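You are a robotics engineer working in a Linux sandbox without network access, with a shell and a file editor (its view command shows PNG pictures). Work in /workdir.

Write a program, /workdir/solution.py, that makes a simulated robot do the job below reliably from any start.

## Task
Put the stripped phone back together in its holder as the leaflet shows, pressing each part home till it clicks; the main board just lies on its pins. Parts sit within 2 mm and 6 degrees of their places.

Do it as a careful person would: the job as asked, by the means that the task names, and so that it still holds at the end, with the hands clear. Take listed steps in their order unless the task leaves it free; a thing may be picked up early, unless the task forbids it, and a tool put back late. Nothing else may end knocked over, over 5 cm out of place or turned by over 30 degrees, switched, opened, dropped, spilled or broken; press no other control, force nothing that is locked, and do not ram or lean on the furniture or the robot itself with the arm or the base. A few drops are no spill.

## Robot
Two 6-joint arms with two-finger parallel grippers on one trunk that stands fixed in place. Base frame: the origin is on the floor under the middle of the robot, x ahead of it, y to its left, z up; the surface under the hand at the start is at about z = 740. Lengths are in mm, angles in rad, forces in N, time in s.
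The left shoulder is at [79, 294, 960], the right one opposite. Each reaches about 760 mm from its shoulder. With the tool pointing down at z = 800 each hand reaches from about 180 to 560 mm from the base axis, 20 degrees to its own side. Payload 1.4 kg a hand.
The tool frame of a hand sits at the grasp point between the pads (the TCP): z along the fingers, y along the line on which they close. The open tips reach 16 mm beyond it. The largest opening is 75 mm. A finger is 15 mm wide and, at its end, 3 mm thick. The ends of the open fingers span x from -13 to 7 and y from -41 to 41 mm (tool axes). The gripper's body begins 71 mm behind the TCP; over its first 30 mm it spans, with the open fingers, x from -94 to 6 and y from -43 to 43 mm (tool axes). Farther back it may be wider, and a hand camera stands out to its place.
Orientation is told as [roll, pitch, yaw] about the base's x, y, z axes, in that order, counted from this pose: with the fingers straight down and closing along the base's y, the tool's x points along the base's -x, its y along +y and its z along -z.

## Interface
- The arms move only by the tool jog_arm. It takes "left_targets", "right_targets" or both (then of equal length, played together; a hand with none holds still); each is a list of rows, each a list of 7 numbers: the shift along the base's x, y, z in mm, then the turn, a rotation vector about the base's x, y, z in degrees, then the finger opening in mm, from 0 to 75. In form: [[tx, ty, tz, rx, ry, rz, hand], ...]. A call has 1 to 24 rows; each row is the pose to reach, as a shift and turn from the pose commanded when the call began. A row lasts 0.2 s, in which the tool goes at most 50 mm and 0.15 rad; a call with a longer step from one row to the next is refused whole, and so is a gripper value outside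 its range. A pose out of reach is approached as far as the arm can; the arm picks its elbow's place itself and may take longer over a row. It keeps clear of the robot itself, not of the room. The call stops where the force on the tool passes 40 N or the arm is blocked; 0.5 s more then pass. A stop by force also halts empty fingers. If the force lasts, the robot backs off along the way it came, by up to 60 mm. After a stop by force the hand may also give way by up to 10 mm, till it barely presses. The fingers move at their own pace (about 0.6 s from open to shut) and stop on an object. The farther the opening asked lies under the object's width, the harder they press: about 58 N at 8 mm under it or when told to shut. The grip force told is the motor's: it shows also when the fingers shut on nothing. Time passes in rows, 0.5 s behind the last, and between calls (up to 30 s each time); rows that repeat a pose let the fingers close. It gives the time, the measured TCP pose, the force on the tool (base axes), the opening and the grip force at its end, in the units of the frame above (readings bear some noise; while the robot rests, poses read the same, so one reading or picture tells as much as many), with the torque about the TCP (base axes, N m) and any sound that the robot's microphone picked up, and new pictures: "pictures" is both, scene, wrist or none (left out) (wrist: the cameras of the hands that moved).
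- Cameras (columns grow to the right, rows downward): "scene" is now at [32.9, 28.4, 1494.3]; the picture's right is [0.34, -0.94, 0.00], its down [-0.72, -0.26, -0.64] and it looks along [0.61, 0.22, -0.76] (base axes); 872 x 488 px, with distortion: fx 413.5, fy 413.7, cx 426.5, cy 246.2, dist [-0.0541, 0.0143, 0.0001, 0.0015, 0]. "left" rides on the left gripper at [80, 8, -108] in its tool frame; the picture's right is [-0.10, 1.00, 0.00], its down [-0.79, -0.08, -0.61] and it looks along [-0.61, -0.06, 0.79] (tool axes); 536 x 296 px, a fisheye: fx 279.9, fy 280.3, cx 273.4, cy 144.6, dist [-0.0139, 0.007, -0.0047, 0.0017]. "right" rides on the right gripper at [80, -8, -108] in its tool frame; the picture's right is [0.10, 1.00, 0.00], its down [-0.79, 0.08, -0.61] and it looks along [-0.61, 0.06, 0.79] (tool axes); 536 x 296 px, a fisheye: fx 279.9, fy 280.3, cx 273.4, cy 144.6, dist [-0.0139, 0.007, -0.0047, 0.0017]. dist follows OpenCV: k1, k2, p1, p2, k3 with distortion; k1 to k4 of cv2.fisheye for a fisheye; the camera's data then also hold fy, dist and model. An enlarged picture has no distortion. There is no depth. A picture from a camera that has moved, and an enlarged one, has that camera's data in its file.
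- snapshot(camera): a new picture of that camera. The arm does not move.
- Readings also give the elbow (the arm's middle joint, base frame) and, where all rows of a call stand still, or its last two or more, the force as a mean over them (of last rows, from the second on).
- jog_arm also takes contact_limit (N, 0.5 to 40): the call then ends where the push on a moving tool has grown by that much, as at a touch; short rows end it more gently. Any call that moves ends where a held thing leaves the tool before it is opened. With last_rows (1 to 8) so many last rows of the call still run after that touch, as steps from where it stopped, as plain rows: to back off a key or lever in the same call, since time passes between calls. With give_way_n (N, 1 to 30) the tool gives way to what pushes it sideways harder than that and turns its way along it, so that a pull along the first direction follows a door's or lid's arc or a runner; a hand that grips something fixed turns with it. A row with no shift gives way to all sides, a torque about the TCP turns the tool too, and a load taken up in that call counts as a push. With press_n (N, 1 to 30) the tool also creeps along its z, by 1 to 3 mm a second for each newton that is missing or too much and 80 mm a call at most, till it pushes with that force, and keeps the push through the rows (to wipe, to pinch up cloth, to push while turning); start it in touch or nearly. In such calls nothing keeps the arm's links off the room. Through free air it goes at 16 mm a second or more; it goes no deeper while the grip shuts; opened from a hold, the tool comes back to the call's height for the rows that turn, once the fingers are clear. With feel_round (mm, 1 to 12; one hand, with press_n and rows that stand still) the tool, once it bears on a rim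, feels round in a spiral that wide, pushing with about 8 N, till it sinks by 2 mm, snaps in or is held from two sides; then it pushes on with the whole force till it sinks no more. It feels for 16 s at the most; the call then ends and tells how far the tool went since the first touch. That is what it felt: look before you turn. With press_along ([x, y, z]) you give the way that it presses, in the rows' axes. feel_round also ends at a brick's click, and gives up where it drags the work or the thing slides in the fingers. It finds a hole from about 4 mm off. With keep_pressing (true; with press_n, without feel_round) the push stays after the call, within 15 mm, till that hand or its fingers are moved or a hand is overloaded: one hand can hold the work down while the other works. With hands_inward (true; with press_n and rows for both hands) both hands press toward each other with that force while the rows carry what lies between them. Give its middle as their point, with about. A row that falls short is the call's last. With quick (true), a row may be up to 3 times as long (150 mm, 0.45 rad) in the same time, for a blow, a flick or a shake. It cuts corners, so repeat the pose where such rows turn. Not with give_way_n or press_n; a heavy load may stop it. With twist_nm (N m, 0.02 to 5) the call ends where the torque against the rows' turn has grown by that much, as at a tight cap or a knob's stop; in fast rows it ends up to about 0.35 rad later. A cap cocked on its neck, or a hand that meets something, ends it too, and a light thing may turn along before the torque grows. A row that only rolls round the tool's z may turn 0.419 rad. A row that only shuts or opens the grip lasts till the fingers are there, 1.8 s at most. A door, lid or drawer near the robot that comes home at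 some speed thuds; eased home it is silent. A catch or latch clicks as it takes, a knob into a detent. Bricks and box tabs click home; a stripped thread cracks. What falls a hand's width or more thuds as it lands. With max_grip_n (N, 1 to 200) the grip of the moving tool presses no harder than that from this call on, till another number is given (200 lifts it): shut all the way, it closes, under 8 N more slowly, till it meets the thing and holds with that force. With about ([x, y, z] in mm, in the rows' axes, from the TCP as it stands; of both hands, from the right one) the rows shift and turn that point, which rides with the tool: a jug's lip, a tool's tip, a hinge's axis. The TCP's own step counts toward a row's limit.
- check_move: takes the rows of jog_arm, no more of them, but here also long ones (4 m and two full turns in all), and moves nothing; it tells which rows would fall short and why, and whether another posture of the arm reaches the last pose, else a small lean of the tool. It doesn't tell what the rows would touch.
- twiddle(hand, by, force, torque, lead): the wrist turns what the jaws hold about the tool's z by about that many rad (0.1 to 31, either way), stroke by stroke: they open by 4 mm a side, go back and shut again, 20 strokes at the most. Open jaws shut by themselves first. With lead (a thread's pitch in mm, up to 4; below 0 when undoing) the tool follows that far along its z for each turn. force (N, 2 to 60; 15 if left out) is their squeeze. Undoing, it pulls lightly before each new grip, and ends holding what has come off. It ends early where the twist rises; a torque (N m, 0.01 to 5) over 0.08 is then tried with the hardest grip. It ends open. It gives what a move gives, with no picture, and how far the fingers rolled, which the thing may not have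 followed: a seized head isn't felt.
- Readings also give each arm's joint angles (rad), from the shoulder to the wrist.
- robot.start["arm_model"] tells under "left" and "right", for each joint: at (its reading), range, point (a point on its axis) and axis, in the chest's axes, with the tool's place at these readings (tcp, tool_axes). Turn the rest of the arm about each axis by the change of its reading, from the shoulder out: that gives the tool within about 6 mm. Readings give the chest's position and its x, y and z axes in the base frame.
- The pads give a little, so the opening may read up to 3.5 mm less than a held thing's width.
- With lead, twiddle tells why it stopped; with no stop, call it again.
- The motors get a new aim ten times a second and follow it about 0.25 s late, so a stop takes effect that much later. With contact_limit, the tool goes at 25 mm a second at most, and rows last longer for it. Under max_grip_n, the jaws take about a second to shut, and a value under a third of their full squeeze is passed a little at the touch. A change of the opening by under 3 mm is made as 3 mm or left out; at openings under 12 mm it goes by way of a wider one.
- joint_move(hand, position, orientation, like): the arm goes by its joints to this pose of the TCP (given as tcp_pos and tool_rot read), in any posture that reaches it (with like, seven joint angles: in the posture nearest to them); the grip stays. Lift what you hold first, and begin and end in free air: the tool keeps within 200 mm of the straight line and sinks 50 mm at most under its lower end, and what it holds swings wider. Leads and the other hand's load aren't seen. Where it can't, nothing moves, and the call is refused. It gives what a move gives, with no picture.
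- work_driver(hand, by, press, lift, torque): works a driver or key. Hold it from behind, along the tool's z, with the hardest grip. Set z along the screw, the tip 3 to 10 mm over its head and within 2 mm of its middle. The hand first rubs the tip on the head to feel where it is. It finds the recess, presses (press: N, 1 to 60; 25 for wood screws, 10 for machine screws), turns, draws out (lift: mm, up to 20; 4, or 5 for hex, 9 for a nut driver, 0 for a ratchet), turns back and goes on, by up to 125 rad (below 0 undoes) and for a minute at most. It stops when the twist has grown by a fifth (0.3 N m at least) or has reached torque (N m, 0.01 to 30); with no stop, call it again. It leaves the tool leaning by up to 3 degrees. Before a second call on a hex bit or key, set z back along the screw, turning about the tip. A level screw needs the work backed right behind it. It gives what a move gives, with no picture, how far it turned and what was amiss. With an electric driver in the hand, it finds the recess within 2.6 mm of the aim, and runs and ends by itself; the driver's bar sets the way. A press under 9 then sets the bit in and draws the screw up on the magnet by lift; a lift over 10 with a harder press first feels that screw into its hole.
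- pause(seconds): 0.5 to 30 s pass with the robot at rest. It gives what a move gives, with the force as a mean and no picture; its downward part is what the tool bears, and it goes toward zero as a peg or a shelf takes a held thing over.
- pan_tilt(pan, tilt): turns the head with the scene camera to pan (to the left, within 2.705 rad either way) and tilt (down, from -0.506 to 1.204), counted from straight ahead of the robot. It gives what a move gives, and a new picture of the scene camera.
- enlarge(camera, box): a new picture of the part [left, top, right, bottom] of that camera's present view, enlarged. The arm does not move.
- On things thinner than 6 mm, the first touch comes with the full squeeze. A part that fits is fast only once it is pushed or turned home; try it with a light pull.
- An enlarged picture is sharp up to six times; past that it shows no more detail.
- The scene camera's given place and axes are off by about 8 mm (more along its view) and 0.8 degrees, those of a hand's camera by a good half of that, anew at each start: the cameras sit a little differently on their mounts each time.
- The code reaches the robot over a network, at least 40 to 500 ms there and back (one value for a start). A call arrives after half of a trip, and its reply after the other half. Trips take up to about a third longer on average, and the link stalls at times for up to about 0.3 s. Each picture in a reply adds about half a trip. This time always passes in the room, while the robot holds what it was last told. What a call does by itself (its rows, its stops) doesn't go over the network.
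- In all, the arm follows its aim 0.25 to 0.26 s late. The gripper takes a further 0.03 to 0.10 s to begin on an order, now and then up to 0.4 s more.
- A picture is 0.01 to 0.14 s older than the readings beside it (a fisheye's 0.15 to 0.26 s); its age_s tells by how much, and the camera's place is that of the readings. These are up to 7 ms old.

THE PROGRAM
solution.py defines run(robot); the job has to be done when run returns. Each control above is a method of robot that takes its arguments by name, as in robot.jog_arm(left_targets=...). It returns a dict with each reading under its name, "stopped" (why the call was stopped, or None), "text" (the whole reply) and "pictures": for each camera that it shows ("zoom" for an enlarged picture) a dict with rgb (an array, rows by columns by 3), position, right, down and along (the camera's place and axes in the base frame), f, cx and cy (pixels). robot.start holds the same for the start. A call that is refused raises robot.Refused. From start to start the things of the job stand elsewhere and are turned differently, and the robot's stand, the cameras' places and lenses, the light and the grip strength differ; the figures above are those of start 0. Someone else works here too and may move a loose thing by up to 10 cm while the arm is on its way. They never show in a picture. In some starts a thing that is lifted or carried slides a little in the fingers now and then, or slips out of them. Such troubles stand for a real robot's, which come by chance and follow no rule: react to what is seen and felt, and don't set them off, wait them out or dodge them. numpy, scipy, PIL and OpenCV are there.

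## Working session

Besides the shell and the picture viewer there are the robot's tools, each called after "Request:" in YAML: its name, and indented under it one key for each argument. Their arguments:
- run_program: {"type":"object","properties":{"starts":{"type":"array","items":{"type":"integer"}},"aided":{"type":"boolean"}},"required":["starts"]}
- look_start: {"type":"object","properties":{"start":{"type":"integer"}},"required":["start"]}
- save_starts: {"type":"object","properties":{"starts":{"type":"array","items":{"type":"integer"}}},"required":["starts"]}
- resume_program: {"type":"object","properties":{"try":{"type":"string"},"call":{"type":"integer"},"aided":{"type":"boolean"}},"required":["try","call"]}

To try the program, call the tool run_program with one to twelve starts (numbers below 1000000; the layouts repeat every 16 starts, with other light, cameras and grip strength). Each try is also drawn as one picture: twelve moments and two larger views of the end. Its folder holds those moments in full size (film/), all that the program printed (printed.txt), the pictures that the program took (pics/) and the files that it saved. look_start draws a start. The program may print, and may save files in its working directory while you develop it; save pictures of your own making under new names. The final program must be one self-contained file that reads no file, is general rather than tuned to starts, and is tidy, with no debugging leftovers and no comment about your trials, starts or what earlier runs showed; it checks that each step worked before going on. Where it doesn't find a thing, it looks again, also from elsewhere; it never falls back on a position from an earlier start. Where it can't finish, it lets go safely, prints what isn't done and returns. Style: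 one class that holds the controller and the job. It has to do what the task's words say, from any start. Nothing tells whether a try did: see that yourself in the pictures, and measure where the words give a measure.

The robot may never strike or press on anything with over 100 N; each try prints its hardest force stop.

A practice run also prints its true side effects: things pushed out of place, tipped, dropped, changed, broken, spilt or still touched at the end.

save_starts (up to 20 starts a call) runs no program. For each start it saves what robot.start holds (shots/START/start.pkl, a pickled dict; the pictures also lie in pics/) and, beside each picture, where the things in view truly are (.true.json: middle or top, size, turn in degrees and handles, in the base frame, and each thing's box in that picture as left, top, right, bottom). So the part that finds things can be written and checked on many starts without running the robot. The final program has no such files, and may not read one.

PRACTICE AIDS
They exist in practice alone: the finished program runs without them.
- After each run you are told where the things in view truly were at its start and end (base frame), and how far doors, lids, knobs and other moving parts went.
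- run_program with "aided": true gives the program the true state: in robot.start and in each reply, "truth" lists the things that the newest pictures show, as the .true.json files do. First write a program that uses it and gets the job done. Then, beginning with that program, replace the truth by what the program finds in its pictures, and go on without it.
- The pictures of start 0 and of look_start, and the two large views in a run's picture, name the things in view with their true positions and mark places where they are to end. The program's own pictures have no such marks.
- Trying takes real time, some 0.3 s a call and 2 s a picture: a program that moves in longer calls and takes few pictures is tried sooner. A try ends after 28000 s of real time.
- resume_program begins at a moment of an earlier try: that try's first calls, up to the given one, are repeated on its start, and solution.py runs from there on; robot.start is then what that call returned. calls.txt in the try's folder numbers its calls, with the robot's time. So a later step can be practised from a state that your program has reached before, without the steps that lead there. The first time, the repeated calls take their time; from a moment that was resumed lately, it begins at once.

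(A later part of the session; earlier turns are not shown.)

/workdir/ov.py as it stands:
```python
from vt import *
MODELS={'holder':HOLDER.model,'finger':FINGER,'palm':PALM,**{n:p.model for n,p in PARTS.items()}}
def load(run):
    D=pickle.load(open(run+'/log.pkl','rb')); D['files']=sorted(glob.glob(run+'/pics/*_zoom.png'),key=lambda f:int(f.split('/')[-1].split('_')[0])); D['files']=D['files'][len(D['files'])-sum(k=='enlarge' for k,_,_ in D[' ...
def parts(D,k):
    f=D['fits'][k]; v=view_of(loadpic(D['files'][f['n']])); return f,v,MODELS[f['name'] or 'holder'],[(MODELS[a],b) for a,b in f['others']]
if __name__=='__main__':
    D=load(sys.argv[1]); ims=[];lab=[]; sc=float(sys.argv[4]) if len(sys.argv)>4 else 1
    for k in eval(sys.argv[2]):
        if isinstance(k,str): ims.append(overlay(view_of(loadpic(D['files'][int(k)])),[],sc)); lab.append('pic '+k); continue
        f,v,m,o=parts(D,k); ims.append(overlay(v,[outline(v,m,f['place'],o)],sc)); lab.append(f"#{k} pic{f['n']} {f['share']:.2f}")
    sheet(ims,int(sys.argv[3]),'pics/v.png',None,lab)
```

```bash
cd /workdir && cat p1.py
```

```text
"""Put the stripped phone back together in its holder.

All poses are 4 x 4 matrices in the phone's own axes: the origin in the middle of its floor, X across
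it, Y toward its camera end, Z up. Lengths are in mm, angles in rad, forces in N.
"""
import itertools
from contextlib import suppress
from types import SimpleNamespace as Record

import cv2
import numpy as np
from numpy.linalg import LinAlgError, inv, norm, solve
from scipy.spatial import ConvexHull
from scipy.spatial.transform import Rotation


# ---------------------------------------------------------------------------------------- geometry

def pose(x=0.0, y=0.0, z=0.0, yaw=0.0):
    return motion([x, y, z, 0, 0, yaw])


def motion(twist):
    """The pose that a shift and a rotation vector describe."""
    matrix = np.eye(4)
    matrix[:3, :3] = cv2.Rodrigues(np.array(twist[3:], float))[0]
    matrix[:3, 3] = twist[:3]
    return matrix


def twist_of(matrix):
    return np.r_[matrix[:3, 3], Rotation.from_matrix(matrix[:3, :3]).as_rotvec()]


def axes_at(axes, place):
    matrix = np.eye(4)
    matrix[:3, :3] = np.transpose(axes)
    matrix[:3, 3] = place
    return matrix


def apply(matrix, points):
    return np.asarray(points) @ matrix[:3, :3].T + matrix[:3, 3]


def yaw_of(matrix):
    return np.arctan2(matrix[1, 0], matrix[0, 0])


def tilt_of(matrix):
    return np.arccos(np.clip(matrix[2, 2], -1, 1))


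def levelled(matrix, z):
    return pose(*matrix[:2, 3], z, yaw_of(matrix))


def apart(first, second):
    """The level distance between two poses."""
    return norm(first[:2, 3] - second[:2, 3])


def differ(first, second, spread):
    """Whether two poses lie farther apart than that covariance explains."""
    twist = twist_of(inv(first) @ second)
    return twist @ solve(spread, twist) > 18


def slopes(function, size, step=1e-3):
    """The value of a function at zero, and its Jacobian there."""
    value = function(np.zeros(size))
    return value, np.array([(function(d) - value) / step for d in step * np.eye(size)]).T


def variances(*deviations):
    return np.diag(np.square(deviations))


def carried(spread, matrix):
    """The covariance of a twist about the axes of a pose, told in the axes in which that pose is given."""
    slope = slopes(lambda twist: twist_of(matrix @ motion(twist) @ inv(matrix)), 6, 1e-6)[1]
    return slope @ spread @ slope.T


def ramp(start, end, steps):
    return [start + (end - start) * k / steps for k in range(1, steps + 1)]


def rect(x, y, width, length):
    return np.array([[-1, -1], [1, -1], [1, 1], [-1, 1]]) * [width / 2, length / 2] + [x, y]


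def disc(x, y, radius, sides=20):
    angles = np.arange(sides) * 2 * np.pi / sides
    return np.c_[np.cos(angles), np.sin(angles)] * radius * (1 + 3.3 / sides ** 2) + [x, y]


def stack(*layers):
    """The corners of a convex solid from outlines, each followed by its height."""
    return np.vstack([np.c_[outline, np.full(len(outline), z)] for outline, z in zip(layers[::2], layers[1::2])])


def prism(outline, low, high):
    return stack(outline, low, outline, high)


def mark(outline, z):
    """Something printed or stuck on a face at that height."""
    return prism(outline, z - 0.1, z + 0.01)


def rounded(x, y, width, length, radius):
    turns = np.pi + (np.arange(4)[:, None] * 2 + np.arange(3)).ravel() * np.pi / 4
    core = np.repeat(rect(x, y, width - 2 * radius, length - 2 * radius), 3, axis=0)
    return core + radius * np.c_[np.cos(turns), np.sin(turns)]


def pebble(x, y, width, length, low, high, edge, corner):
    """A box whose upper edges and upright corners are rounded with these radii."""
    return np.vstack([stack(rounded(x, y, width - 2 * inset, length - 2 * inset, corner - inset), z)
                      for inset, z in ((0, low), (0, high - edge), (0.3 * edge, high - 0.3 * edge), (edge, high))])


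def walls(x, y, width, length, section):
    """Four walls round an opening; their section is given as (distance outward, height)."""
    rings = np.array([stack(rect(x, y, width + 2 * out, length + 2 * out), z) for out, z in section])
    return [(rings[:, [k, (k + 1) % 4]].reshape(-1, 3), "dark") for k in range(4)]


def build(*solids, shade=0.6):
    """A model, for tracing rays and edges, from convex solids given as (corners, material).
    shade: how much darker its sides look than its top."""
    planes, edges, owners, feet = [], [], [], []
    for index, (corners, _) in enumerate(solids):
        faces = ConvexHull(corners).equations
        faces = faces[np.unique(faces.round(5) + 0.0, axis=0, return_index=True)[1]]
        on_face = (np.abs(corners @ faces[:, :3].T + faces[:, 3]) < 1e-5).astype(int)
        ends = corners[np.argwhere(np.triu(on_face @ on_face.T >= 2, 1))]
        low, high = corners[:, 2].min(), corners[:, 2].max()
        if high - low < 0.2:
            ends = ends[ends[:, :, 2].min(1) == high]
        planes.append(faces)
        edges.append(ends)
        owners += [index] * len(ends)
        feet.append((ends[:, :, 2].max(1) == low) & (high - low > 1))
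    return Record(planes=np.vstack(planes).astype(np.float32), edges=np.vstack(edges), owners=np.array(owners),
                  feet=np.concatenate(feet), firsts=np.cumsum([0] + [len(p) for p in planes[:-1]]),
                  materials=np.array([list(COLOURS).index(material) for _, material in solids]), shade=shade)


def trace(model, origins, rays):
    """How far along each ray the model is met, which of its solids, and how level the face is there."""
    toward = rays.astype(np.float32) @ model.planes[:, :3].T
    toward[np.abs(toward) < 1e-9] = 1e-9
    reach = -(origins.astype(np.float32) @ model.planes[:, :3].T + model.planes[:, 3]) / toward
    enter = np.maximum.reduceat(np.where(toward < 0, reach, -1e9), model.firsts, axis=1)
    leave = np.minimum.reduceat(np.where(toward > 0, reach, 1e9), model.firsts, axis=1)
    enter[(enter > leave) | (enter < 0)] = 1e6
    depth = enter.min(1)
    level = model.planes[np.abs(reach - depth[:, None]).argmin(1), 2] if model.shade else np.ones(len(rays))
    return depth, enter.argmin(1), level


def gap(model, points):
    """About how far the nearest of the points is outside the model."""
    beyond = points @ model.planes[:, :3].T + model.planes[:, 3]
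    return np.maximum.reduceat(beyond, model.firsts, axis=1).min()


def tones(rgb):
    """Brightness and two hues on a logarithmic scale, so that their steps hardly depend on the light."""
    mix = np.array([[1 / 3, 1 / 3, 1 / 3], [2, 0, -2], [-2, 4, -2]], np.float32)
    return np.log(np.maximum(rgb, 0) + 15, dtype=np.float32) @ mix.T


def pixels(image, points):
    points = points.astype(np.float32)
    return cv2.remap(image, points[..., 0], points[..., 1], cv2.INTER_CUBIC, borderMode=cv2.BORDER_REPLICATE)


# ------------------------------------------------------------------------------ the phone, the hand

COLOURS = dict(mat=(150, 137, 112), metal=(170, 170, 168), steel=(170, 170, 168), dark=(55, 55, 57),
               grey=(85, 85, 88), white=(215, 212, 205), strip=(210, 125, 45), pink=(210, 140, 160),
               blue=(45, 80, 165), green=(25, 95, 60), gold=(175, 135, 45), yellow=(220, 180, 60),
               orange=(200, 100, 50), hand=(55, 55, 55))
MATERIALS = np.array(list(COLOURS))
TONES = tones(np.array(list(COLOURS.values())))
SHINY = np.isin(MATERIALS, ["metal", "steel"])

MAT = -30.5
STAND = MAT + 8
WALL = [(0, 0), (0, 2.1), (0.5, 2.75), (1.15, 2.75), (1.15, 0)]


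def part(size, seat, solids, grip=3.5, back=0.0, mouth=2.5, turns=1, clicks=True):
    """size: of the body; seat: its foot's place in the phone; grip: how far the fingertips reach below its top;
    back: how far behind its middle they take it; mouth: how far over the seat it finds its guides;
    turns: how many ways round it fits (0: any)."""
    return Record(size=np.array(size, float), seat=pose(*seat), model=build(*solids), grip=grip, back=back,
                  mouth=mouth, turns=turns, clicks=clicks)


def module(width, length, material):
    return pebble(0, 0, width, length, 0.1, 6, 0.42, 0.75), material


# In the order of the leaflet.
PARTS = {
    "earpiece": part((20, 11, 6), (13, 53.5, 0), [
        module(20, 11, "white"), (mark(rect(0, 2.15, 14.05, 3.55), 6), "dark"),
        (mark(rect(0, -3.5, 12.1, 3.3), 6), "strip")]),
    "camera": part((18, 16, 6), (-15, 51, 0), [
        module(18, 16, "metal"), (prism(disc(0, 2, 4.9), 6, 7.4), "dark"),
        (mark(disc(0, 2, 2.25), 7.4), "blue"), (mark(rect(0, -6.1, 12.1, 3.35), 6), "strip")]),
    "charging port": part((16, 15, 6), (0, -52, 0), [
        module(16, 15, "blue"), (mark(rect(0, -3.3, 7.9, 7.5), 6.2), "metal"),
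        (mark(rect(0, 5.4, 12.15, 3.3), 6), "strip")]),
    "motor": part((12, 12, 6), (-17.5, -52, 0), [
        (stack(disc(0, 0, 5.2), 0, disc(0, 0, 6), 0.62, disc(0, 0, 6), 5.63, disc(0, 0, 5.68), 6), "gold"),
        (mark(disc(0, 0, 4.23), 6.17), "dark")], turns=0),
    "loudspeaker": part((14, 17, 6), (17.5, -51, 0), [
        module(14, 17, "dark"), (mark(rect(0, -1.75, 10.1, 9.6), 6.1), "white"),
        (mark(rect(0, -1.75, 7.6, 7.05), 6.12), "grey"), (mark(rect(0, 6.4, 10.2, 3.3), 6), "strip")]),
    "main board": part((48, 22, 1.6), (0, 28, 2.4), [
        (prism(rect(0, 0, 48, 21.9), -0.3, 1.6), "green"),
        (stack(rect(0, 0, 27, 15), 1.6, rect(0, 0, 27, 15), 2.7, rect(0, 0, 25.2, 12.6), 3.9), "dark"),
        (mark(rect(-20.1, -4, 6, 10.3), 1.6), "white")], grip=2.6, mouth=4.2, clicks=False),
    "shield": part((30, 18, 4), (0, 28, 4), [(prism(rounded(0, 0, 29.9, 18, 0.85), 0.25, 3.85), "metal")],
                   grip=2.8, back=-1.5, mouth=2, turns=2),
    "battery": part((44, 52, 7), (0, -13, 0), [
        (pebble(0, 0, 44, 52, 0, 7, 0.4, 0.8), "dark"), (mark(rect(0, 19.05, 42.3, 3.25), 7), "yellow"),
        (mark(rect(0, 23.5, 20.25, 3.3), 7), "strip"), (mark(rect(-6.3, -19.05, 21.1, 6.25), 7), "white")], grip=4.2),
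    "back cover": part((58, 128, 10), (0, 0, 0), [
        (pebble(0, 0, 58, 128, 0.6, 10, 1.1, 2.75), "orange"), (prism(rect(0, -64, 8.65, 0.03), 3.1, 5.9), "dark"),
        *[(mark(disc(x, y, 0.6, 6), 10), "grey") for x in (14, 17, 20) for y in (-55, -52, -49)],
        (mark(disc(-15, 53, 7), 10), "dark"), (mark(disc(-2, 53, 1.95, 12), 10), "white")], grip=6.5, back=14),
}

HOLDER = Record(size=np.array([100.0, 164, 0]), turns=1, model=build(
    (pebble(0, 0, 100, 164, MAT, -17.4, 0.4, 5.2), "dark"),
    (pebble(0, 0, 58, 128, -6, -0.05, 0.7, 2.7), "dark"),
    (prism(rect(0, 0, 51.6, 124.3), -4, 0), "metal"),
    *[(prism(rect(0, y, 31.3, 11.8), -17.4, -2), "metal") for y in (-70, 70)],
    *[(mark(disc(x, y, 0.9, 6), -0.7), "dark") for x in (-9, 9) for y in (-70, 70)],
    *walls(0, 0, 51.6, 124.3, [(0, 0), (0, 2.5), (0.7, 2.5), (2.05, 0)]),
    *[wall for name in ("camera", "earpiece", "charging port", "loudspeaker", "motor", "battery")
      for wall in walls(*PARTS[name].seat[:2, 3], *PARTS[name].size[:2] + 0.55, WALL)],
    *[(mark(rect(x, y, width, 3.25), 0), "strip") for x, y, width in [
        (-15, 45.5, 14.15), (13, 50.35, 16.25), (0, 10.6, 20.1), (0, -46.95, 12.15), (17.5, -44.95, 10.1)]],
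    (prism(rect(0, 28, 12, 12), 0, 2.25), "pink"),
    *[(prism(rect(x, 28.7, 7, 18.6), 0, 2.4), "steel") for x in (-20.5, 20.5)],
    *[(stack(disc(x, y, 1.3, 8), 2.4, disc(x, y, 1.3, 8), 5.35, disc(x, y, 0.4, 8), 7.4), "steel")
      for x, y in ((-20, 34), (20, 25))], shade=0))

BENCH = build((prism(rect(0, 0, 520, 240), MAT - 6, MAT), "mat"), (prism(rect(0, 0, 2000, 2000), MAT - 50, MAT - 6), "mat"))

# The finger on the tool's +y side, from its pad's plane: its solids, and the stretches of its outline that the
# hand's camera sees, each with a number of points.
FINGER = build(
    (np.array([[6.5, 0, 16.2], [-5.2, 0, 16.2], [6.5, 3.2, 16.2], [-5.2, 3.2, 16.2],
               [6.5, 0, -12], [-31, 0, -12], [6.5, 8, -12], [-31, 8, -12]]), "hand"),
    (np.array([[6.5, 0, -12], [-31, 0, -12], [6.5, 8, -12], [-31, 8, -12],
               [6.5, 0, -71], [-86, 0, -71], [6.5, 38, -71], [-86, 38, -71]]), "hand"))
FINGER_OUTLINE = [((5.74, 6.8, -6), (5.79, 3.08, 14.99), 14), ((6.31, 2.28, 15.23), (6.46, 1.31, 15.32), 3),
                  ((6.38, 0.1, 16.05), (-3, 0.06, 16.2), 10), ((-6, 0.04, 15.15), (-22, 0.18, -2.45), 12),
                  ((-22, 0.36, -2.23), (-40, 1.51, -22.49), 8)]
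PALM = build((prism(rect(-44, 0, 100, 86), -110, -71), "hand"))
PAD = np.array([(x, 0, z) for x in np.arange(6.4, -24, -0.5) for z in np.arange(16.1, 0, -0.5)
                if x > -4.7 - 0.91 * (16.1 - z)])
FINGER_POINTS = np.vstack([np.linspace(a, b, 12) for a, b in FINGER.edges])
WRIST_POINTS = np.array([*itertools.product((-94, 6), (-43, 43), (-71, -101)),
                         *itertools.product((60, 100), (-28, 0, 28), (-92, -135))])
MIRROR = np.diag([1.0, -1, 1, 1])
DOWN = axes_at([[0, -1, 0], [-1, 0, 0], [0, 0, -1]], [0, 0, 0])


def hand_scene(tool, opening):
    finger = pose(y=opening / 2)
    return [(FINGER, tool @ finger), (FINGER, tool @ MIRROR @ finger), (PALM, tool)]


def hand_points(opening):
    finger = FINGER_POINTS + [0, opening / 2, 0]
    return np.vstack([finger, finger * [1, -1, 1], WRIST_POINTS])


def fingers_at(place, turn, lean, depth):
    """The tool's pose with its pads that deep below a place, turned about the vertical and leaning forward."""
    tool = pose(yaw=turn) @ motion([0, 0, 0, lean, 0, 0]) @ DOWN
    pad = apply(tool, PAD)
    lowest = pad[:, 2].min()
    tool[:3, 3] = -np.r_[pad[pad[:, 2] <= lowest + depth, :2].mean(0), lowest + depth]
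    return pose(*place) @ tool
```

```bash
cd /workdir && cat p2.py p3.py p5.py; cat dev.py; cat x0.py; cat mk.sh ev.sh
```

```text
# ------------------------------------------------------------------------------------------ vision

def view_of(picture):
    """An enlarged picture as a pinhole view."""
    return Record(rgb=cv2.GaussianBlur(picture["rgb"].astype(np.float32), (0, 0), 0.8), f=picture["f"],
                  centre=np.array([picture["cx"], picture["cy"]]), size=np.array(picture["rgb"].shape[1::-1]),
                  given=camera_of(picture))


def camera_of(picture):
    return axes_at([picture["right"], picture["down"], picture["along"]], picture["position"])


def project(view, points):
    return points[..., :2] / np.maximum(points[..., 2:], 5) * view.f + view.centre


def inside(view, spots, margin=5):
    return ((spots > margin) & (spots < view.size - margin)).all(-1)


def render(scene, rays):
    """What the camera's rays meet among (model, pose) pairs: its depth, pair, solid, material and tone."""
    met = Record(depth=np.full(len(rays), 1e6), pair=np.full(len(rays), -1), solid=np.zeros(len(rays), int),
                 material=np.zeros(len(rays), int), shade=np.zeros(len(rays)))
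    for index, (model, place) in enumerate(scene):
        back = inv(place)
        depth, solid, level = trace(model, back[None, :3, 3], rays @ back[:3, :3].T)
        near = depth < met.depth
        met.depth[near], met.pair[near], met.solid[near] = depth[near], index, solid[near]
        met.material[near], met.shade[near] = model.materials[solid[near]], model.shade * (1 - level[near])
    met.tone = TONES[met.material] - np.outer(met.shade, [1, 0, 0])
    return met


def samples_of(view, place, edges, counts):
    """Points on edges that are in the picture, with their spots and normals there and how a twist moves them."""
    edge = np.repeat(np.arange(len(counts)), counts)
    share = (np.arange(len(edge)) - (np.cumsum(counts) - counts)[edge] + 0.5) / counts[edge]
    along = edges[edge, 1] - edges[edge, 0]
    points = edges[edge, 0] + along * share[:, None]
    seen = apply(place, points)
    spots = project(view, seen)
    normals = (project(view, apply(place, points + 1e-3 * along)) - spots)[:, ::-1] * [-1, 1]
    normals /= norm(normals, axis=1, keepdims=True) + 1e-12
    scale = view.f / seen[:, 2]
    pull = np.c_[normals, -(normals * seen[:, :2]).sum(1) / seen[:, 2]] @ place[:3, :3] * scale[:, None]
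    samples = Record(edge=edge, points=points, depth=seen[:, 2], spots=spots, normals=normals, scale=scale,
                     slopes=np.c_[pull, np.cross(points, pull)])
    return only(samples, inside(view, spots) & (seen[:, 2] > 30))


def only(record, kept):
    return Record(**{key: value[kept] for key, value in vars(record).items()})


def outline(view, model, place, others=()):
    """Samples of the model's edges that show, each with the step in tone that is expected across it."""
    ends = project(view, apply(place, model.edges))
    counts = np.clip(norm(ends[:, 1] - ends[:, 0], axis=1) / 8 + 0.82, 0, 80).astype(int)
    samples = samples_of(view, place, model.edges, counts)
    sides = [render([(model, place), *others],
                    np.c_[(samples.spots + way * samples.normals - view.centre) / view.f, np.ones(len(samples.edge))])
             for way in (-0.4, 0.4)]
    own = [(side.pair == 0) & (side.solid == model.owners[samples.edge]) & (np.abs(side.depth - samples.depth) < 0.8)
           for side in sides]
    hidden = [(side.depth < samples.depth - 0.8) | (MATERIALS[side.material] == "hand") for side in sides]
    samples.step = sides[1].tone - sides[0].tone
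    samples.unsure = (SHINY[sides[0].material] | SHINY[sides[1].material]) & (np.abs(samples.step[:, 0]) < 0.7)
    toward = inv(place)[:3, 3] - samples.points
    shaded = (model.feet[samples.edge] & (np.abs(sides[0].depth - sides[1].depth) < 0.6)
              & (toward[:, 2] < 0.9 * norm(toward, axis=1)))
    crease = own[0] & samples.unsure & (np.abs(samples.step[:, 0]) > 0.55)
    border = (own[0] != own[1]) & (norm(samples.step, axis=1) > 0.2)
    return only(samples, (crease | border) & ~hidden[0] & ~hidden[1] & ~shaded)


def finger_outline(view, opening, place):
    """Samples of the outlines of both fingers, for the tool at that place."""
    edges = np.array([stretch[:2] for stretch in FINGER_OUTLINE]) + [0, opening / 2, 0]
    samples = samples_of(view, place, np.vstack([edges, edges[:, ::-1] * [1, -1, 1]]),
                         np.array([stretch[2] for stretch in FINGER_OUTLINE] * 2))
    samples.step = np.tile([1.0, 0, 0], (len(samples.edge), 1))
    samples.unsure = np.zeros(len(samples.edge), bool)
    return samples


def profiles(view, samples, reach):
    """Across each sample: the offsets, the picture's slope there, and how well that is the expected step."""
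    offsets = np.arange(-reach - 1, reach + 1.1)
    lines = samples.spots[:, None] + offsets[:, None] * samples.normals[:, None]
    aside = samples.normals[:, None, ::-1] * [1, -1]
    colours = sum(pixels(view.rgb, lines + way * aside) for way in (-2, 0, 2)) / 3
    tone = tones(colours)
    change = tone[:, 2:] - tone[:, :-2]
    way = samples.step * ~np.outer(samples.unsure, [True, False, False])
    free = 0.5 * samples.unsure
    match = (change @ way[..., None])[..., 0] + np.abs(change[..., 0]) * free[:, None]
    return offsets[1:-1], colours[:, 2:] - colours[:, :-2], match / np.hypot(norm(way, axis=1), free)[:, None]


def sweep(view, samples, spread, reach):
    """The twist within that spread that lays the samples best on edges, sought three directions at a time."""
    offsets, _, match = profiles(view, samples, reach)
    match = np.clip(match, 0, 0.15) + 0.1 * np.clip(match, 0, 1)
    match = cv2.GaussianBlur(match, (2 * (reach // 4) + 1, 1), reach / 12 + 0.3)
    root = np.linalg.cholesky(spread)
    _, sizes, ways = np.linalg.svd(samples.slopes @ root, full_matrices=False)
    ways = ways @ root.T * np.minimum(3, 0.7 * reach * np.sqrt(len(match)) / (sizes + 1e-9))[:, None]
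    grid = np.mgrid[-1:1:17j, -1:1:17j, -1:1:13j].reshape(3, -1).T
    best = np.zeros(6)
    for first, span in ((0, 1), (3, 1), (0, 0.3), (2, 0.4)):
        twists = best + span * grid @ ways[first:first + 3]
        index = np.clip(np.rint(twists @ samples.slopes.T - offsets[0]).astype(int), 0, len(offsets) - 1)
        score = match[np.arange(len(match)), index].mean(1)
        best = twists[np.argmax(score * (1 - 0.01 * ((twists @ inv(spread)) * twists).sum(1)))]
    return best


def edge_offsets(view, samples, reach):
    """Where the edge near each sample lies, and whether there is one."""
    offsets, slope, match = profiles(view, samples, reach + 1)
    rows = np.arange(len(match))
    peak = (match * np.exp(-0.5 * (offsets / reach) ** 2))[:, 1:-1].argmax(1) + 1
    found = match[rows, peak] > 0.04
    height = (slope @ slope[rows, peak][..., None])[..., 0]
    for _ in range(2):
        peak = np.clip(peak + height[rows[:, None], peak[:, None] + [-1, 0, 1]].argmax(1) - 1, 1, len(offsets) - 2)
    before, top, after = (height[rows, peak + k] for k in (-1, 0, 1))
    found &= (top >= before) & (top >= after)
    return offsets[peak] + 0.5 * (before - after) / np.minimum(before - 2 * top + after, -1e-9), found


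def fit(view, sampler, guess, spread):
    """Fit the edges that the sampler gives for a pose to the picture, near a guess with that covariance.
    Gives the pose, its covariance, and the share and number of the samples that agree."""
    result = Record(place=guess, prior=spread, spread=spread, share=0.0, count=0)
    samples = sampler(guess)
    if len(samples.edge) < 12:
        return result
    reach = min(60, 3 * np.sqrt(np.mean((samples.slopes @ spread) * samples.slopes) * 6))
    place, narrowing = guess, 1.0
    while reach * narrowing > 5 and len(samples.edge) >= 12:
        place = place @ motion(sweep(view, samples, spread * narrowing ** 2, int(reach * narrowing) + 2))
        samples = sampler(place)
        narrowing *= 0.4
    prior = np.diag(np.r_[np.zeros(6), 4.0])
    prior[:6, :6] = inv(spread)
    unit = max(1, 0.18 * np.median(samples.scale)) if len(samples.edge) else 1
    for stage, reach in enumerate(np.rint(unit * np.array([4.5, 3, 3]))):
        if len(samples.edge) < 12:
            return result
        offsets, found = edge_offsets(view, samples, reach)
        matrix = np.c_[samples.slopes, -np.tanh(3 * samples.step[:, 0]) * ~samples.unsure]
        start = np.r_[twist_of(inv(place) @ guess), 0]
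        noise = 0.25 + np.bincount(samples.edge)[samples.edge] * ((0.04 * samples.scale) ** 2 + 0.02)
        change = np.zeros(7)
        for width in (1, 0.6, 0.4, 0.3, 0.3, 0.3):
            weights = found / (1 + ((offsets - matrix @ change) / (width * reach)) ** 2) ** 2 / noise
            information = matrix.T * weights @ matrix
            change = solve(information + prior, matrix.T @ (weights * offsets) + prior @ start)
        place = place @ motion(change[:6])
        agree = found & (np.abs(offsets - matrix @ change) < 1.2 * unit)
        samples = sampler(place) if stage == 0 else moved(samples, change[:6])
    return Record(place=place, prior=spread, spread=inv(information + prior)[:6, :6], share=agree.mean(),
                  count=len(agree))


def moved(samples, twist):
    samples.spots = samples.spots + samples.normals * (samples.slopes @ twist)[:, None]
    return samples


def search(view, item, middle, span, swing=np.pi, count=1):
    """The likeliest poses of an item that lies on the level of a pose, within a span of it: the picture is
    laid flat on the item's top and matched with a drawing of the item, turned all ways."""
    cell = min(item.size[:2].mean() / 20, 2.5)
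    half = int(norm(item.size[:2]) / 2 / cell + 7)
    level = middle @ pose(z=item.size[2])

    def grid(nx, ny):
        y, x = np.mgrid[-ny:ny + 1, -nx:nx + 1] * cell
        return apply(level, np.dstack([x, y, 0 * x]))

    steps = (np.array(span) / cell).astype(int)
    spots = project(view, grid(*steps + half))
    blur = 0.35 * cell * view.f / level[2, 3]
    flat = cv2.GaussianBlur(tones(pixels(cv2.GaussianBlur(view.rgb, (0, 0), blur), spots)), (0, 0), 0.6)
    slope = np.array(np.gradient(flat, axis=(0, 1))) * inside(view, spots, 2)[..., None]
    slope /= np.sqrt((slope ** 2).sum((0, 3), keepdims=True) + 0.05 ** 2)
    feature = -(np.gradient(slope[0], axis=0) + np.gradient(slope[1], axis=1)).astype(np.float32)
    rays = grid(half, half).reshape(-1, 3)
    best = np.zeros(2 * steps[::-1] + 1, np.float32)
    angles = np.zeros_like(best)
    swing = min(swing, np.pi / item.turns) if item.turns else 0
    for angle in np.linspace(-swing, swing, 2 * int(np.ceil(swing / 0.132)) + 1):
        met = render([(item.model, middle @ pose(yaw=angle))], rays)
        for gleam in (0.4, -0.5) if SHINY[item.model.materials[0]] else (0,):
            drawing = met.tone - TONES[0] + np.outer(SHINY[met.material], [gleam, 0, 0])
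            drawing = cv2.GaussianBlur(drawing.reshape(2 * half + 1, -1, 3).astype(np.float32), (0, 0), 0.7)
            weight = np.sqrt((np.array(np.gradient(drawing, axis=(0, 1))) ** 2).sum((0, 3))).sum()
            score = cv2.matchTemplate(feature, drawing, cv2.TM_CCORR) / weight
            angles[score > best] = angle
            best = np.maximum(best, score)
    found = []
    for _ in range(count):
        _, score, _, (x, y) = cv2.minMaxLoc(best)
        found.append((score, middle @ pose(*(np.array([x, y]) - steps) * cell, 0, angles[y, x])))
        cv2.circle(best, (x, y), 8, 0, -1)
    return found


# -------------------------------------------------------------------------------------- kinematics

JOINTS = [0, 1, 3, 4, 5, 6]
SHOULDER = np.arange(6) == 1
STIFFNESS = np.array([80, 80, 85, 16, 8, 8]) * 1e3
FRICTION = np.array([[17, 60, 32, 21, 18, 21], [17, 47, 30, 21, 18, 21]]) * 1e-3
SCATTER = np.array([1.5, 4.0, 6.0, 2.8, 1.8, 1.6]) * 1e-3
PULSE_SHARE = np.array([0.42, 0.62, 0.58, 0.42, 0.37, 0.37])
SLIDING_SHARE = np.array([0.3, 0.5, 0.4, 0.55, 0.55, 0.5])


def forward(arm, angles):
    """The tool's pose in the base frame, and the twist of the TCP for each joint."""
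    chain, axes, points = arm.chest, [], []
    for axis, point, turn in zip(arm.axes, arm.points, angles - arm.zero):
        axes.append(chain[:3, :3] @ axis)
        points.append(apply(chain, point))
        step = motion([0, 0, 0, *axis * turn])
        step[:3, 3] = point - step[:3, :3] @ point
        chain = chain @ step
    tool = chain @ arm.tool
    return tool, np.vstack([np.cross(axes, tool[:3, 3] - points).T, np.transpose(axes)])


def shift_and_turn(start, end):
    return np.r_[end[:3, 3] - start[:3, 3], twist_of(end @ inv(start))[3:]]


def backward(arm, target, angles=(0.3, 0.8, 1.3, 0.8, 1.57, 0)):
    """The joint angles for a pose in the base frame, or None."""
    angles, weights = np.array(angles, float), np.repeat([1, 200], 3)
    for _ in range(40):
        tool, jacobian = forward(arm, angles)
        error, jacobian = weights * shift_and_turn(tool, target), jacobian * weights[:, None]
        if norm(error) < 0.01:
            return angles
        step = solve(jacobian.T @ jacobian + 20 * np.eye(6), jacobian.T @ error)
        angles = angles + step * min(1, 0.4 / np.abs(step).max())
        angles[2] = max(angles[2], 0.05)
    return None


def leeway(arm, angles):
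    """How far the joints are from the ends of their working range; the elbow needs three times as much."""
    if angles is None:
        return -1.0
    return (np.minimum(angles - arm.low, arm.high - angles) / [1, 1, 3, 1, 1, 1]).min()


def tool_read(reading, name):
    turn = Rotation.from_euler("xyz", reading[name + "_tool_rot"]).as_matrix() @ np.diag([-1, 1, -1])
    return axes_at(turn.T, reading[name + "_tcp_pos"])


def run(robot):
    PhoneAssembly(robot).run()


import pickle, time, base64, traceback
CHECKPOINT = ''
np.set_printoptions(precision=2, suppress=True, linewidth=200)
NAMES = {'main board': 'main board', 'shield': 'processor shield', 'camera': 'camera unit', 'earpiece': 'earpiece unit', 'charging port': 'charging port unit',
         'loudspeaker': 'loudspeaker unit', 'motor': 'vibration motor', 'battery': 'slim battery', 'back cover': 'back cover'}


class Counting:
    def __init__(s, robot):
        s.r = robot; s.start = robot.start; s.Refused = robot.Refused; s.calls = 0; s.zooms = 0; s.truth = {}; s.log = []; s.real = []
    def __getattr__(s, k):
        def call(**kw):
            t = time.time(); r = getattr(s.r, k)(**kw); s.real.append(time.time() - t); s.calls += 1; s.zooms += k == 'enlarge'
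            for t in r.get('truth') or []: s.truth[t['name']] = t
            s.log.append((k, kw, {a: b for a, b in r.items() if a != 'pictures'}))
            return r
        return call


def fmt(w):
    if isinstance(w, tuple): return '(' + ' '.join(map(fmt, w)) + ')'
    if isinstance(w, np.ndarray) and w.shape == (6,): return '[' + ' '.join(f'{v:.1f}' for v in w * [1, 1, 1, 57.3, 57.3, 57.3]) + ']'
    if isinstance(w, (float, np.floating)): return f'{w:.2f}'
    return str(w)


class Dev(PhoneAssembly):
    def __init__(s, robot):
        s.fits = []; s.t0 = time.time(); s.moves = []; s.cks = {}; s.extra = []
        if CHECKPOINT:
            s.__dict__.update(pickle.loads(base64.b64decode(CHECKPOINT))); s.robot = Counting(robot); s.robot.calls = s.call0
            if s.__dict__.get('plan') and s.plan.arm.load and np.allclose(s.plan.arm.load.goal, PARTS[s.plan.arm.load.name].seat): s.plan.arm.load.goal = PARTS[s.plan.arm.load.name].seat
        else: super().__init__(Counting(robot))
    def keep(s):
        d = {k: v for k, v in s.__dict__.items() if k not in ('robot', 'fits', 't0', 'moves', 'cks', 'extra')}
        d['reading'] = {k: v for k, v in s.reading.items() if k != 'pictures'}; d['call0'] = s.robot.calls
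        s.cks[s.robot.calls] = pickle.dumps(d)
    def true(s, name):
        t = s.robot.truth.get(NAMES[name]); return ('true', t['centre'], t['yaw'], t.get('tilt'), t['foot_top_z']) if t else ''
    def note(s, *w):
        print(f'[{s.robot.calls} {s.reading["time"]:.0f}s]', *map(fmt, w))
    def next_step(s, name):
        s.keep(); s.note('-- step', name); super().next_step(name)
    def match(s, view, name, others, guess, *priors):
        r = super().match(view, name, others, guess, *priors); prior = r.prior
        keys = {id(HOLDER.model): 'holder', id(FINGER): 'finger', id(PALM): 'palm', **{id(p.model): n for n, p in PARTS.items()}}
        s.fits.append(dict(n=s.robot.zooms - 1, call=s.robot.calls, name=name, others=[(keys[id(m)], p) for m, p in others], guess=guess, prior=prior, place=r.place, share=r.share))
        s.note(f'    fit#{len(s.fits) - 1}', (name or 'H') + ('' if prior is priors[0] else ' WIDE'), r.share, r.count, twist_of(inv(guess) @ r.place), 'sd', np.sqrt(np.diag(r.spread))[:3])
        return r
    def nudge(s, arm, step):
        before = s.joints(arm); fr = arm.friction.copy()
        super().nudge(arm, step)
        s.moves.append((arm.name, step, s.joints(arm) - before, fr, s.robot.calls))
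    def take(s, reading):
        super().take(reading)
        if reading.get('heard'): s.note('HEARD', reading['heard'])
        if reading.get('stopped'): s.note('STOPPED', reading['stopped'], [s.width(a) for a in s.arms])
    def line_up(s, arm, held, goal, weights, tolerance, above=0.0):
        c = s.robot.calls
        try: super().line_up(arm, held, goal, weights, tolerance, above)
        finally: s.note('  lined', s.robot.calls - c, s.offset(arm, held, goal))
    def make_plan(s, name):
        t = time.process_time(); p = super().make_plan(name)
        s.note('PLAN', name, p.arm.name, round(np.degrees(p.turn)), round(np.degrees(p.lean)), p.total, 'from', twist_of(p.start), 'to', twist_of(p.goal), 'cpu', time.process_time() - t); return p
    def close_on(s, arm, name):
        try: super().close_on(arm, name)
        finally: s.note('  gripped', [(r[arm.name + '_opening'], r[arm.name + '_gripper_force']) for _, _, r in s.robot.log[-2:]], s.offset(arm, inv(s.plan.tool) @ s.plan.frame, s.places[name] @ s.plan.frame))
    def touch_down(s, arm, held, goal, shake=True):
        super().touch_down(arm, held, goal, shake); s.note('  down', s.offset(arm, held, goal), s.reading[arm.name + '_contact_force'])
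    def look_over(s, arm, name):
        v = super().look_over(arm, name)
        if arm.load: s.note('  seen', s.offset(arm, arm.load.place, PARTS[name].seat), s.true(name))
        return v
    def inspect(s, arm, name):
        super().inspect(arm, name); s.note('  INSPECTED', twist_of(inv(PARTS[name].seat) @ s.places[name]), s.astray(name, s.places[name]), s.true(name))
    def play(s, arm, path, opening=None, **o):
        super().play(arm, path, opening, **o)
        f = s.reading.get(arm.name + '_mean force')
        if f and f[2] > 12: s.note('  force', f, ((arm.command - arm.angles) * 1e3).round().astype(int).tolist())
    def calibrate(s, arm):
        super().calibrate(arm); s.note('CALIBRATED', s.state[:4], (s.state[arm.offsets] * 1e3).round().astype(int).tolist(), s.state[arm.slack])
    def find(s, name):
        super().find(name); s.note('FOUND', name, twist_of(s.places[name]), s.true(name))
    def save(s):
        s.keep()
        pickle.dump(dict(fits=s.fits, moves=s.moves, log=s.robot.log, state=s.state, extra=s.extra, cks=s.cks, real=s.robot.real), open('log.pkl', 'wb'))
        print('calls', s.robot.calls, 'zooms', s.robot.zooms, 'sim', s.reading['time'], 'real', round(time.time() - s.t0), 'cpu', round(time.process_time()))


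def run(robot):
    job = Dev(robot)
    try: job.run()
    except Exception: traceback.print_exc(file=__import__('sys').stdout)
    finally: job.save()
#!/bin/sh
# mk.sh [experiment [run call]]: build solution.py; without argument the final program
if [ -n "$1" ]; then cat p1.py p2.py p3.py p4.py dev.py $1 > solution.py; else cat p1.py p2.py p3.py p4.py p5.py > solution.py; fi
if [ -n "$2" ]; then python3 -c "
import pickle,base64
c=pickle.load(open('runs/$2/log.pkl','rb'))['cks'][$3]
s=open('solution.py').read().replace(\"CHECKPOINT = ''\",'CHECKPOINT = '+repr(base64.b64encode(c).decode())); open('solution.py','w').write(s)"; fi
python3 -c "import solution"
#!/bin/sh
# ev.sh run from to : events between calls, without holder fits
awk -v a=$2 -v b=$3 '{ if (match($0,/^\[[0-9]+/)) n=substr($0,2,RLENGTH-1)+0; if (n>=a && n<=b) print }' runs/$1/printed.txt | grep -v -- "-- step" | sed 's/ sd \[.*//; s/cpu .*//; s/ [0-9]*s\] */] /'
```

```bash
cd /workdir && ./ev.sh 024_start17 0 70 | cut -c1-200; echo ------; ./ev.sh 024_start24 0 50 | cut -c1-200
```

```text
[4] fit#0 H 0.85 372 [0.2 -8.4 10.7 -0.4 0.0 0.5]
[10] fit#1 H 0.94 616 [-1.5 -1.6 3.9 0.4 -2.5 1.8]
[13] fit#2 H 0.86 559 [1.7 0.2 0.9 0.4 -0.7 0.3]
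[16] fit#3 H 0.87 619 [0.8 -0.0 1.1 0.1 -0.2 -0.0]
[16] CALIBRATED [524.17 -17.96 774.11  -1.56] [-2, 7, 9, 32, 35, -39] [0.3 -0.4 -0.1 -0.0 -0.1 0.1]
[24] fit#4 H 0.96 721 [-0.1 -0.4 -1.5 -4.5 -0.9 -0.7]
[27] fit#5 H 0.84 551 [-0.6 -0.3 1.1 0.1 -0.1 0.1]
[30] fit#6 H 0.89 593 [-0.9 0.4 0.2 0.3 0.3 0.1]
[30] CALIBRATED [533.63  -5.97 775.97  -1.53] [40, -6, 6, -63, 5, -14] [0.3 -0.3 0.2 -0.2 -0.1 0.0]
[30] PLAN earpiece right 0 38 9.74 from [17.8 -31.0 -22.5 -0.0 -0.0 0.0] to [13.0 53.5 0.0 0.0 0.0 0.0] 
[33] fit#7 earpiece 0.00 0 [0.0 0.0 0.0 -0.0 -0.0 0.0]
[34] fit#8 earpiece 0.00 0 [0.0 0.0 -0.0 -0.0 -0.0 -0.0]
[34] fit#9 earpiece 0.00 0 [0.0 0.0 -0.0 -0.0 0.0 0.0]
[34] fit#10 earpiece 0.00 0 [0.0 0.0 -0.0 0.0 -0.0 -0.0]
With the earpiece: it is not where it was.
[37] fit#11 H 0.84 372 [0.2 -8.5 10.8 -0.4 0.0 0.5]
[37] FOUND earpiece [16.5 -46.8 2.0 0.0 0.0 0.0] (true [600.0, -130.0, 757.0] -78.00 0 [754.0, 760.0])
[37] PLAN earpiece right 0 34 0.80 from [16.5 -46.8 2.0 0.0 0.0 0.0] to [13.0 53.5 0.0 0.0 0.0 0.0] 
[40] fit#12 earpiece 0.55 85 [-0.1 1.1 5.0 11.8 -3.9 -2.1]
[40] fit#13 earpiece 0.69 70 [-2.1 8.0 -5.4 -0.6 1.0 1.2]
[40] PLAN earpiece right 0 34 5.95 from [1.5 -48.6 -3.3 -0.6 1.1 1.2] to [13.0 53.5 0.0 0.0 0.0 0.0] 
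[43] fit#14 earpiece 0.66 165 [-0.2 -1.0 0.4 -0.0 -0.4 -0.2]
[46] lined 3 [-1.7 3.5 11.8 1.2 2.0 0.1]
[58] lined 12 [0.9 0.7 1.1 -0.1 1.3 0.0]
[60] gripped [(21.1, 4.6), (21.1, 19.6)] [0.5 1.0 1.3 -0.1 1.4 -0.0]
[61] STOPPED stopped in row 5 (right hand): the held thing left the tool; the commanded pose is now the measured one [75.1, 0.0]
With the earpiece: it has slipped out of the fingers.
[64] fit#15 H 0.85 374 [0.3 -8.4 10.6 -0.4 0.0 0.5]
[64] FOUND earpiece [-3.7 9.3 0.0 0.0 0.0 0.0] (true [600.0, -130.0, 757.0] -78.00 0 [754.0, 760.0])
[64] PLAN earpiece right 0 34 0.80 from [-3.7 9.3 0.0 0.0 0.0 0.0] to [13.0 53.5 0.0 0.0 0.0 0.0] 
[67] fit#16 earpiece 0.56 87 [-0.5 2.1 -2.1 -2.2 5.4 0.6]
[67] fit#17 earpiece 0.42 67 [1.2 -3.8 1.8 5.0 2.5 0.5]
[67] fit#18 earpiece 0.49 59 [1.1 -1.0 -1.5 3.3 -5.9 0.6]
With the earpiece: it is not where it was.
[70] fit#19 H 0.85 374 [0.2 -8.4 10.6 -0.4 0.0 0.5]
[70] FOUND earpiece [16.5 -46.8 2.0 0.0 0.0 0.0] (true [600.0, -130.0, 757.0] -78.00 0 [754.0, 760.0])
[70] PLAN earpiece left 0 38 0.97 from [16.5 -46.8 2.0 0.0 0.0 0.0] to [13.0 53.5 0.0 0.0 0.0 0.0] 
------
[4] fit#0 H 0.82 377 [1.6 -14.2 19.4 0.3 0.2 0.5]
[10] fit#1 H 0.85 591 [1.0 1.8 -14.9 -1.7 -0.4 -2.3]
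[13] fit#2 H 0.87 576 [0.9 0.2 1.2 -0.1 -0.4 -0.1]
[16] fit#3 H 0.93 629 [1.2 0.8 1.3 0.3 -0.2 0.1]
[16] CALIBRATED [535.41 -22.38 783.62  -1.57] [-1, -13, -5, -3, 15, -23] [0.4 -0.3 -0.3 -0.1 -0.2 0.1]
[23] fit#4 H 0.93 660 [-0.8 1.9 -8.6 -2.2 -0.0 0.7]
[27] fit#5 H 0.87 562 [-0.3 0.7 1.7 -0.1 0.1 0.1]
[30] fit#6 H 0.89 586 [-1.1 0.5 0.2 0.1 0.1 -0.1]
[30] CALIBRATED [539.35 -18.7  782.44  -1.56] [11, -11, -1, -37, 6, 15] [0.5 0.3 0.0 0.0 -0.2 -0.0]
[30] PLAN earpiece left 0 42 1.00 from [-105.4 62.8 -22.5 -0.0 0.0 -22.5] to [13.0 53.5 0.0 0.0 0.0 0.0] 
[35] fit#7 earpiece 0.17 196 [-2.0 -13.5 0.7 -0.1 -0.4 -1.3]
[36] fit#8 earpiece 0.46 98 [-1.3 2.4 -0.6 3.0 -0.1 3.7]
[36] fit#9 earpiece 0.41 69 [0.7 0.2 0.0 4.3 2.0 -6.3]
[36] fit#10 earpiece 0.33 90 [2.8 5.7 2.3 5.2 -0.7 1.0]
With the earpiece: it is not where it was.
[40] fit#11 H 0.81 377 [1.5 -14.1 19.2 0.3 0.1 0.5]
[40] FOUND earpiece [-105.3 62.4 -22.0 0.0 0.0 -22.5] (true [600.0, -130.0, 757.0] -78.00 0 [754.0, 760.0])
[40] PLAN earpiece left 0 42 1.00 from [-105.3 62.4 -22.0 0.0 0.0 -22.5] to [13.0 53.5 0.0 0.0 0.0 0.0] 
[44] fit#12 earpiece 0.37 100 [-0.9 2.5 -0.9 0.4 -1.0 1.9]
[44] fit#13 earpiece 0.34 85 [1.3 -1.4 -0.4 -0.2 0.1 -5.0]
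[44] fit#14 earpiece 0.24 78 [-2.8 -5.3 -2.7 2.9 1.7 3.1]
With the earpiece: it is not where it was.
[48] fit#15 H 0.81 377 [1.5 -14.1 19.2 0.3 0.1 0.5]
[48] FOUND earpiece [-3.9 9.4 0.0 0.0 0.0 0.0] (true [600.0, -130.0, 757.0] -78.00 0 [754.0, 760.0])
[48] PLAN earpiece right 0 34 0.80 from [-3.9 9.4 0.0 0.0 0.0 0.0] to [13.0 53.5 0.0 0.0 0.0 0.0] 
```

```bash
cd /workdir && ls runs/024_start17/ runs/024_start17/pics | head -60; cat mv.py rf.py; ls shots
```

```text
runs/024_start17/:
calls.txt
film
film.png
log.pkl
pics
printed.txt
solution.py

runs/024_start17/pics:
000_left.json
000_left.png
000_right.json
000_right.png
000_scene.json
000_scene.png
003_scene.json
003_scene.png
004_zoom.json
004_zoom.png
008_zoom.json
008_zoom.png
011_zoom.json
011_zoom.png
015_zoom.json
015_zoom.png
019_zoom.json
019_zoom.png
026_zoom.json
026_zoom.png
029_zoom.json
029_zoom.png
033_zoom.json
033_zoom.png
037_zoom.json
037_zoom.png
041_zoom.json
041_zoom.png
042_zoom.json
042_zoom.png
045_scene.json
045_scene.png
046_zoom.json
046_zoom.png
050_zoom.json
050_zoom.png
054_zoom.json
054_zoom.png
078_scene.json
078_scene.png
079_zoom.json
079_zoom.png
083_zoom.json
083_zoom.png
085_scene.json
085_scene.png
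086_zoom.json
086_zoom.png
091_zoom.json
091_zoom.png
# mv.py "[(run,fit),...]" cols size [raw]: crops round the fitted thing
from ov import *
ims=[];lab=[];C={}; N=int(sys.argv[3])
for r,k in eval(sys.argv[1]):
    r='runs/'+r; D=C[r]=C.get(r) or load(r); f,v,m,o=parts(D,k); pl=f['place']
    if 'refit' in sys.argv: R=fit(v,lambda p:outline(v,m,p,o),f['guess'],f['prior']); pl=R.place; f['share']=R.share; print(r,k,twist_of(inv(f['place'])@pl)*[1,1,1,57,57,57])
    u=project(v,apply(pl,m.edges.reshape(-1,3))); c=(u.min(0)+u.max(0))/2; w=np.ptp(u,axis=0).max()*float(next((a[1:] for a in sys.argv if a[0]=='x'),1.6)); sc=N/w
    a=overlay(v,[] if 'raw' in sys.argv else [outline(v,m,pl,o)],sc); a=cv2.getRectSubPix(a,(N,N),tuple((c+.5)*sc-.5)); ims.append(a); lab.append(f"{r[5:]} #{k} {f['share']:.2f}")
sheet(ims,int(sys.argv[2]),'pics/v.png',None,lab)
# refit logged fits with the present models: rf.py run "[fits]" cols scale
from ov import *
D=load(sys.argv[1]); ims=[];lab=[]; sc=float(sys.argv[4]) if len(sys.argv)>4 else 1
for k in eval(sys.argv[2]):
    f,v,m,o=parts(D,k); r=fit(v,lambda p:outline(v,m,p,o),f['guess'],f['prior']); d=twist_of(inv(f['guess'])@r.place)
    print(k,f['name'],'%.2f -> %.2f'%(f['share'],r.share),r.count,twist_of(inv(f['guess'])@f['place'])*[1,1,1,57.3,57.3,57.3],d*[1,1,1,57.3,57.3,57.3],'d2 %.1f'%(d@inv(f['prior'])@d))
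    ims.append(overlay(v,[outline(v,m,r.place,o)],sc)); lab.append(f"#{k} {r.share:.2f}")
sheet(ims,int(sys.argv[3]),'pics/v.png',None,lab)
0
1
10
11
12
13
14
15
2
3
4
5
6
7
8
9
```

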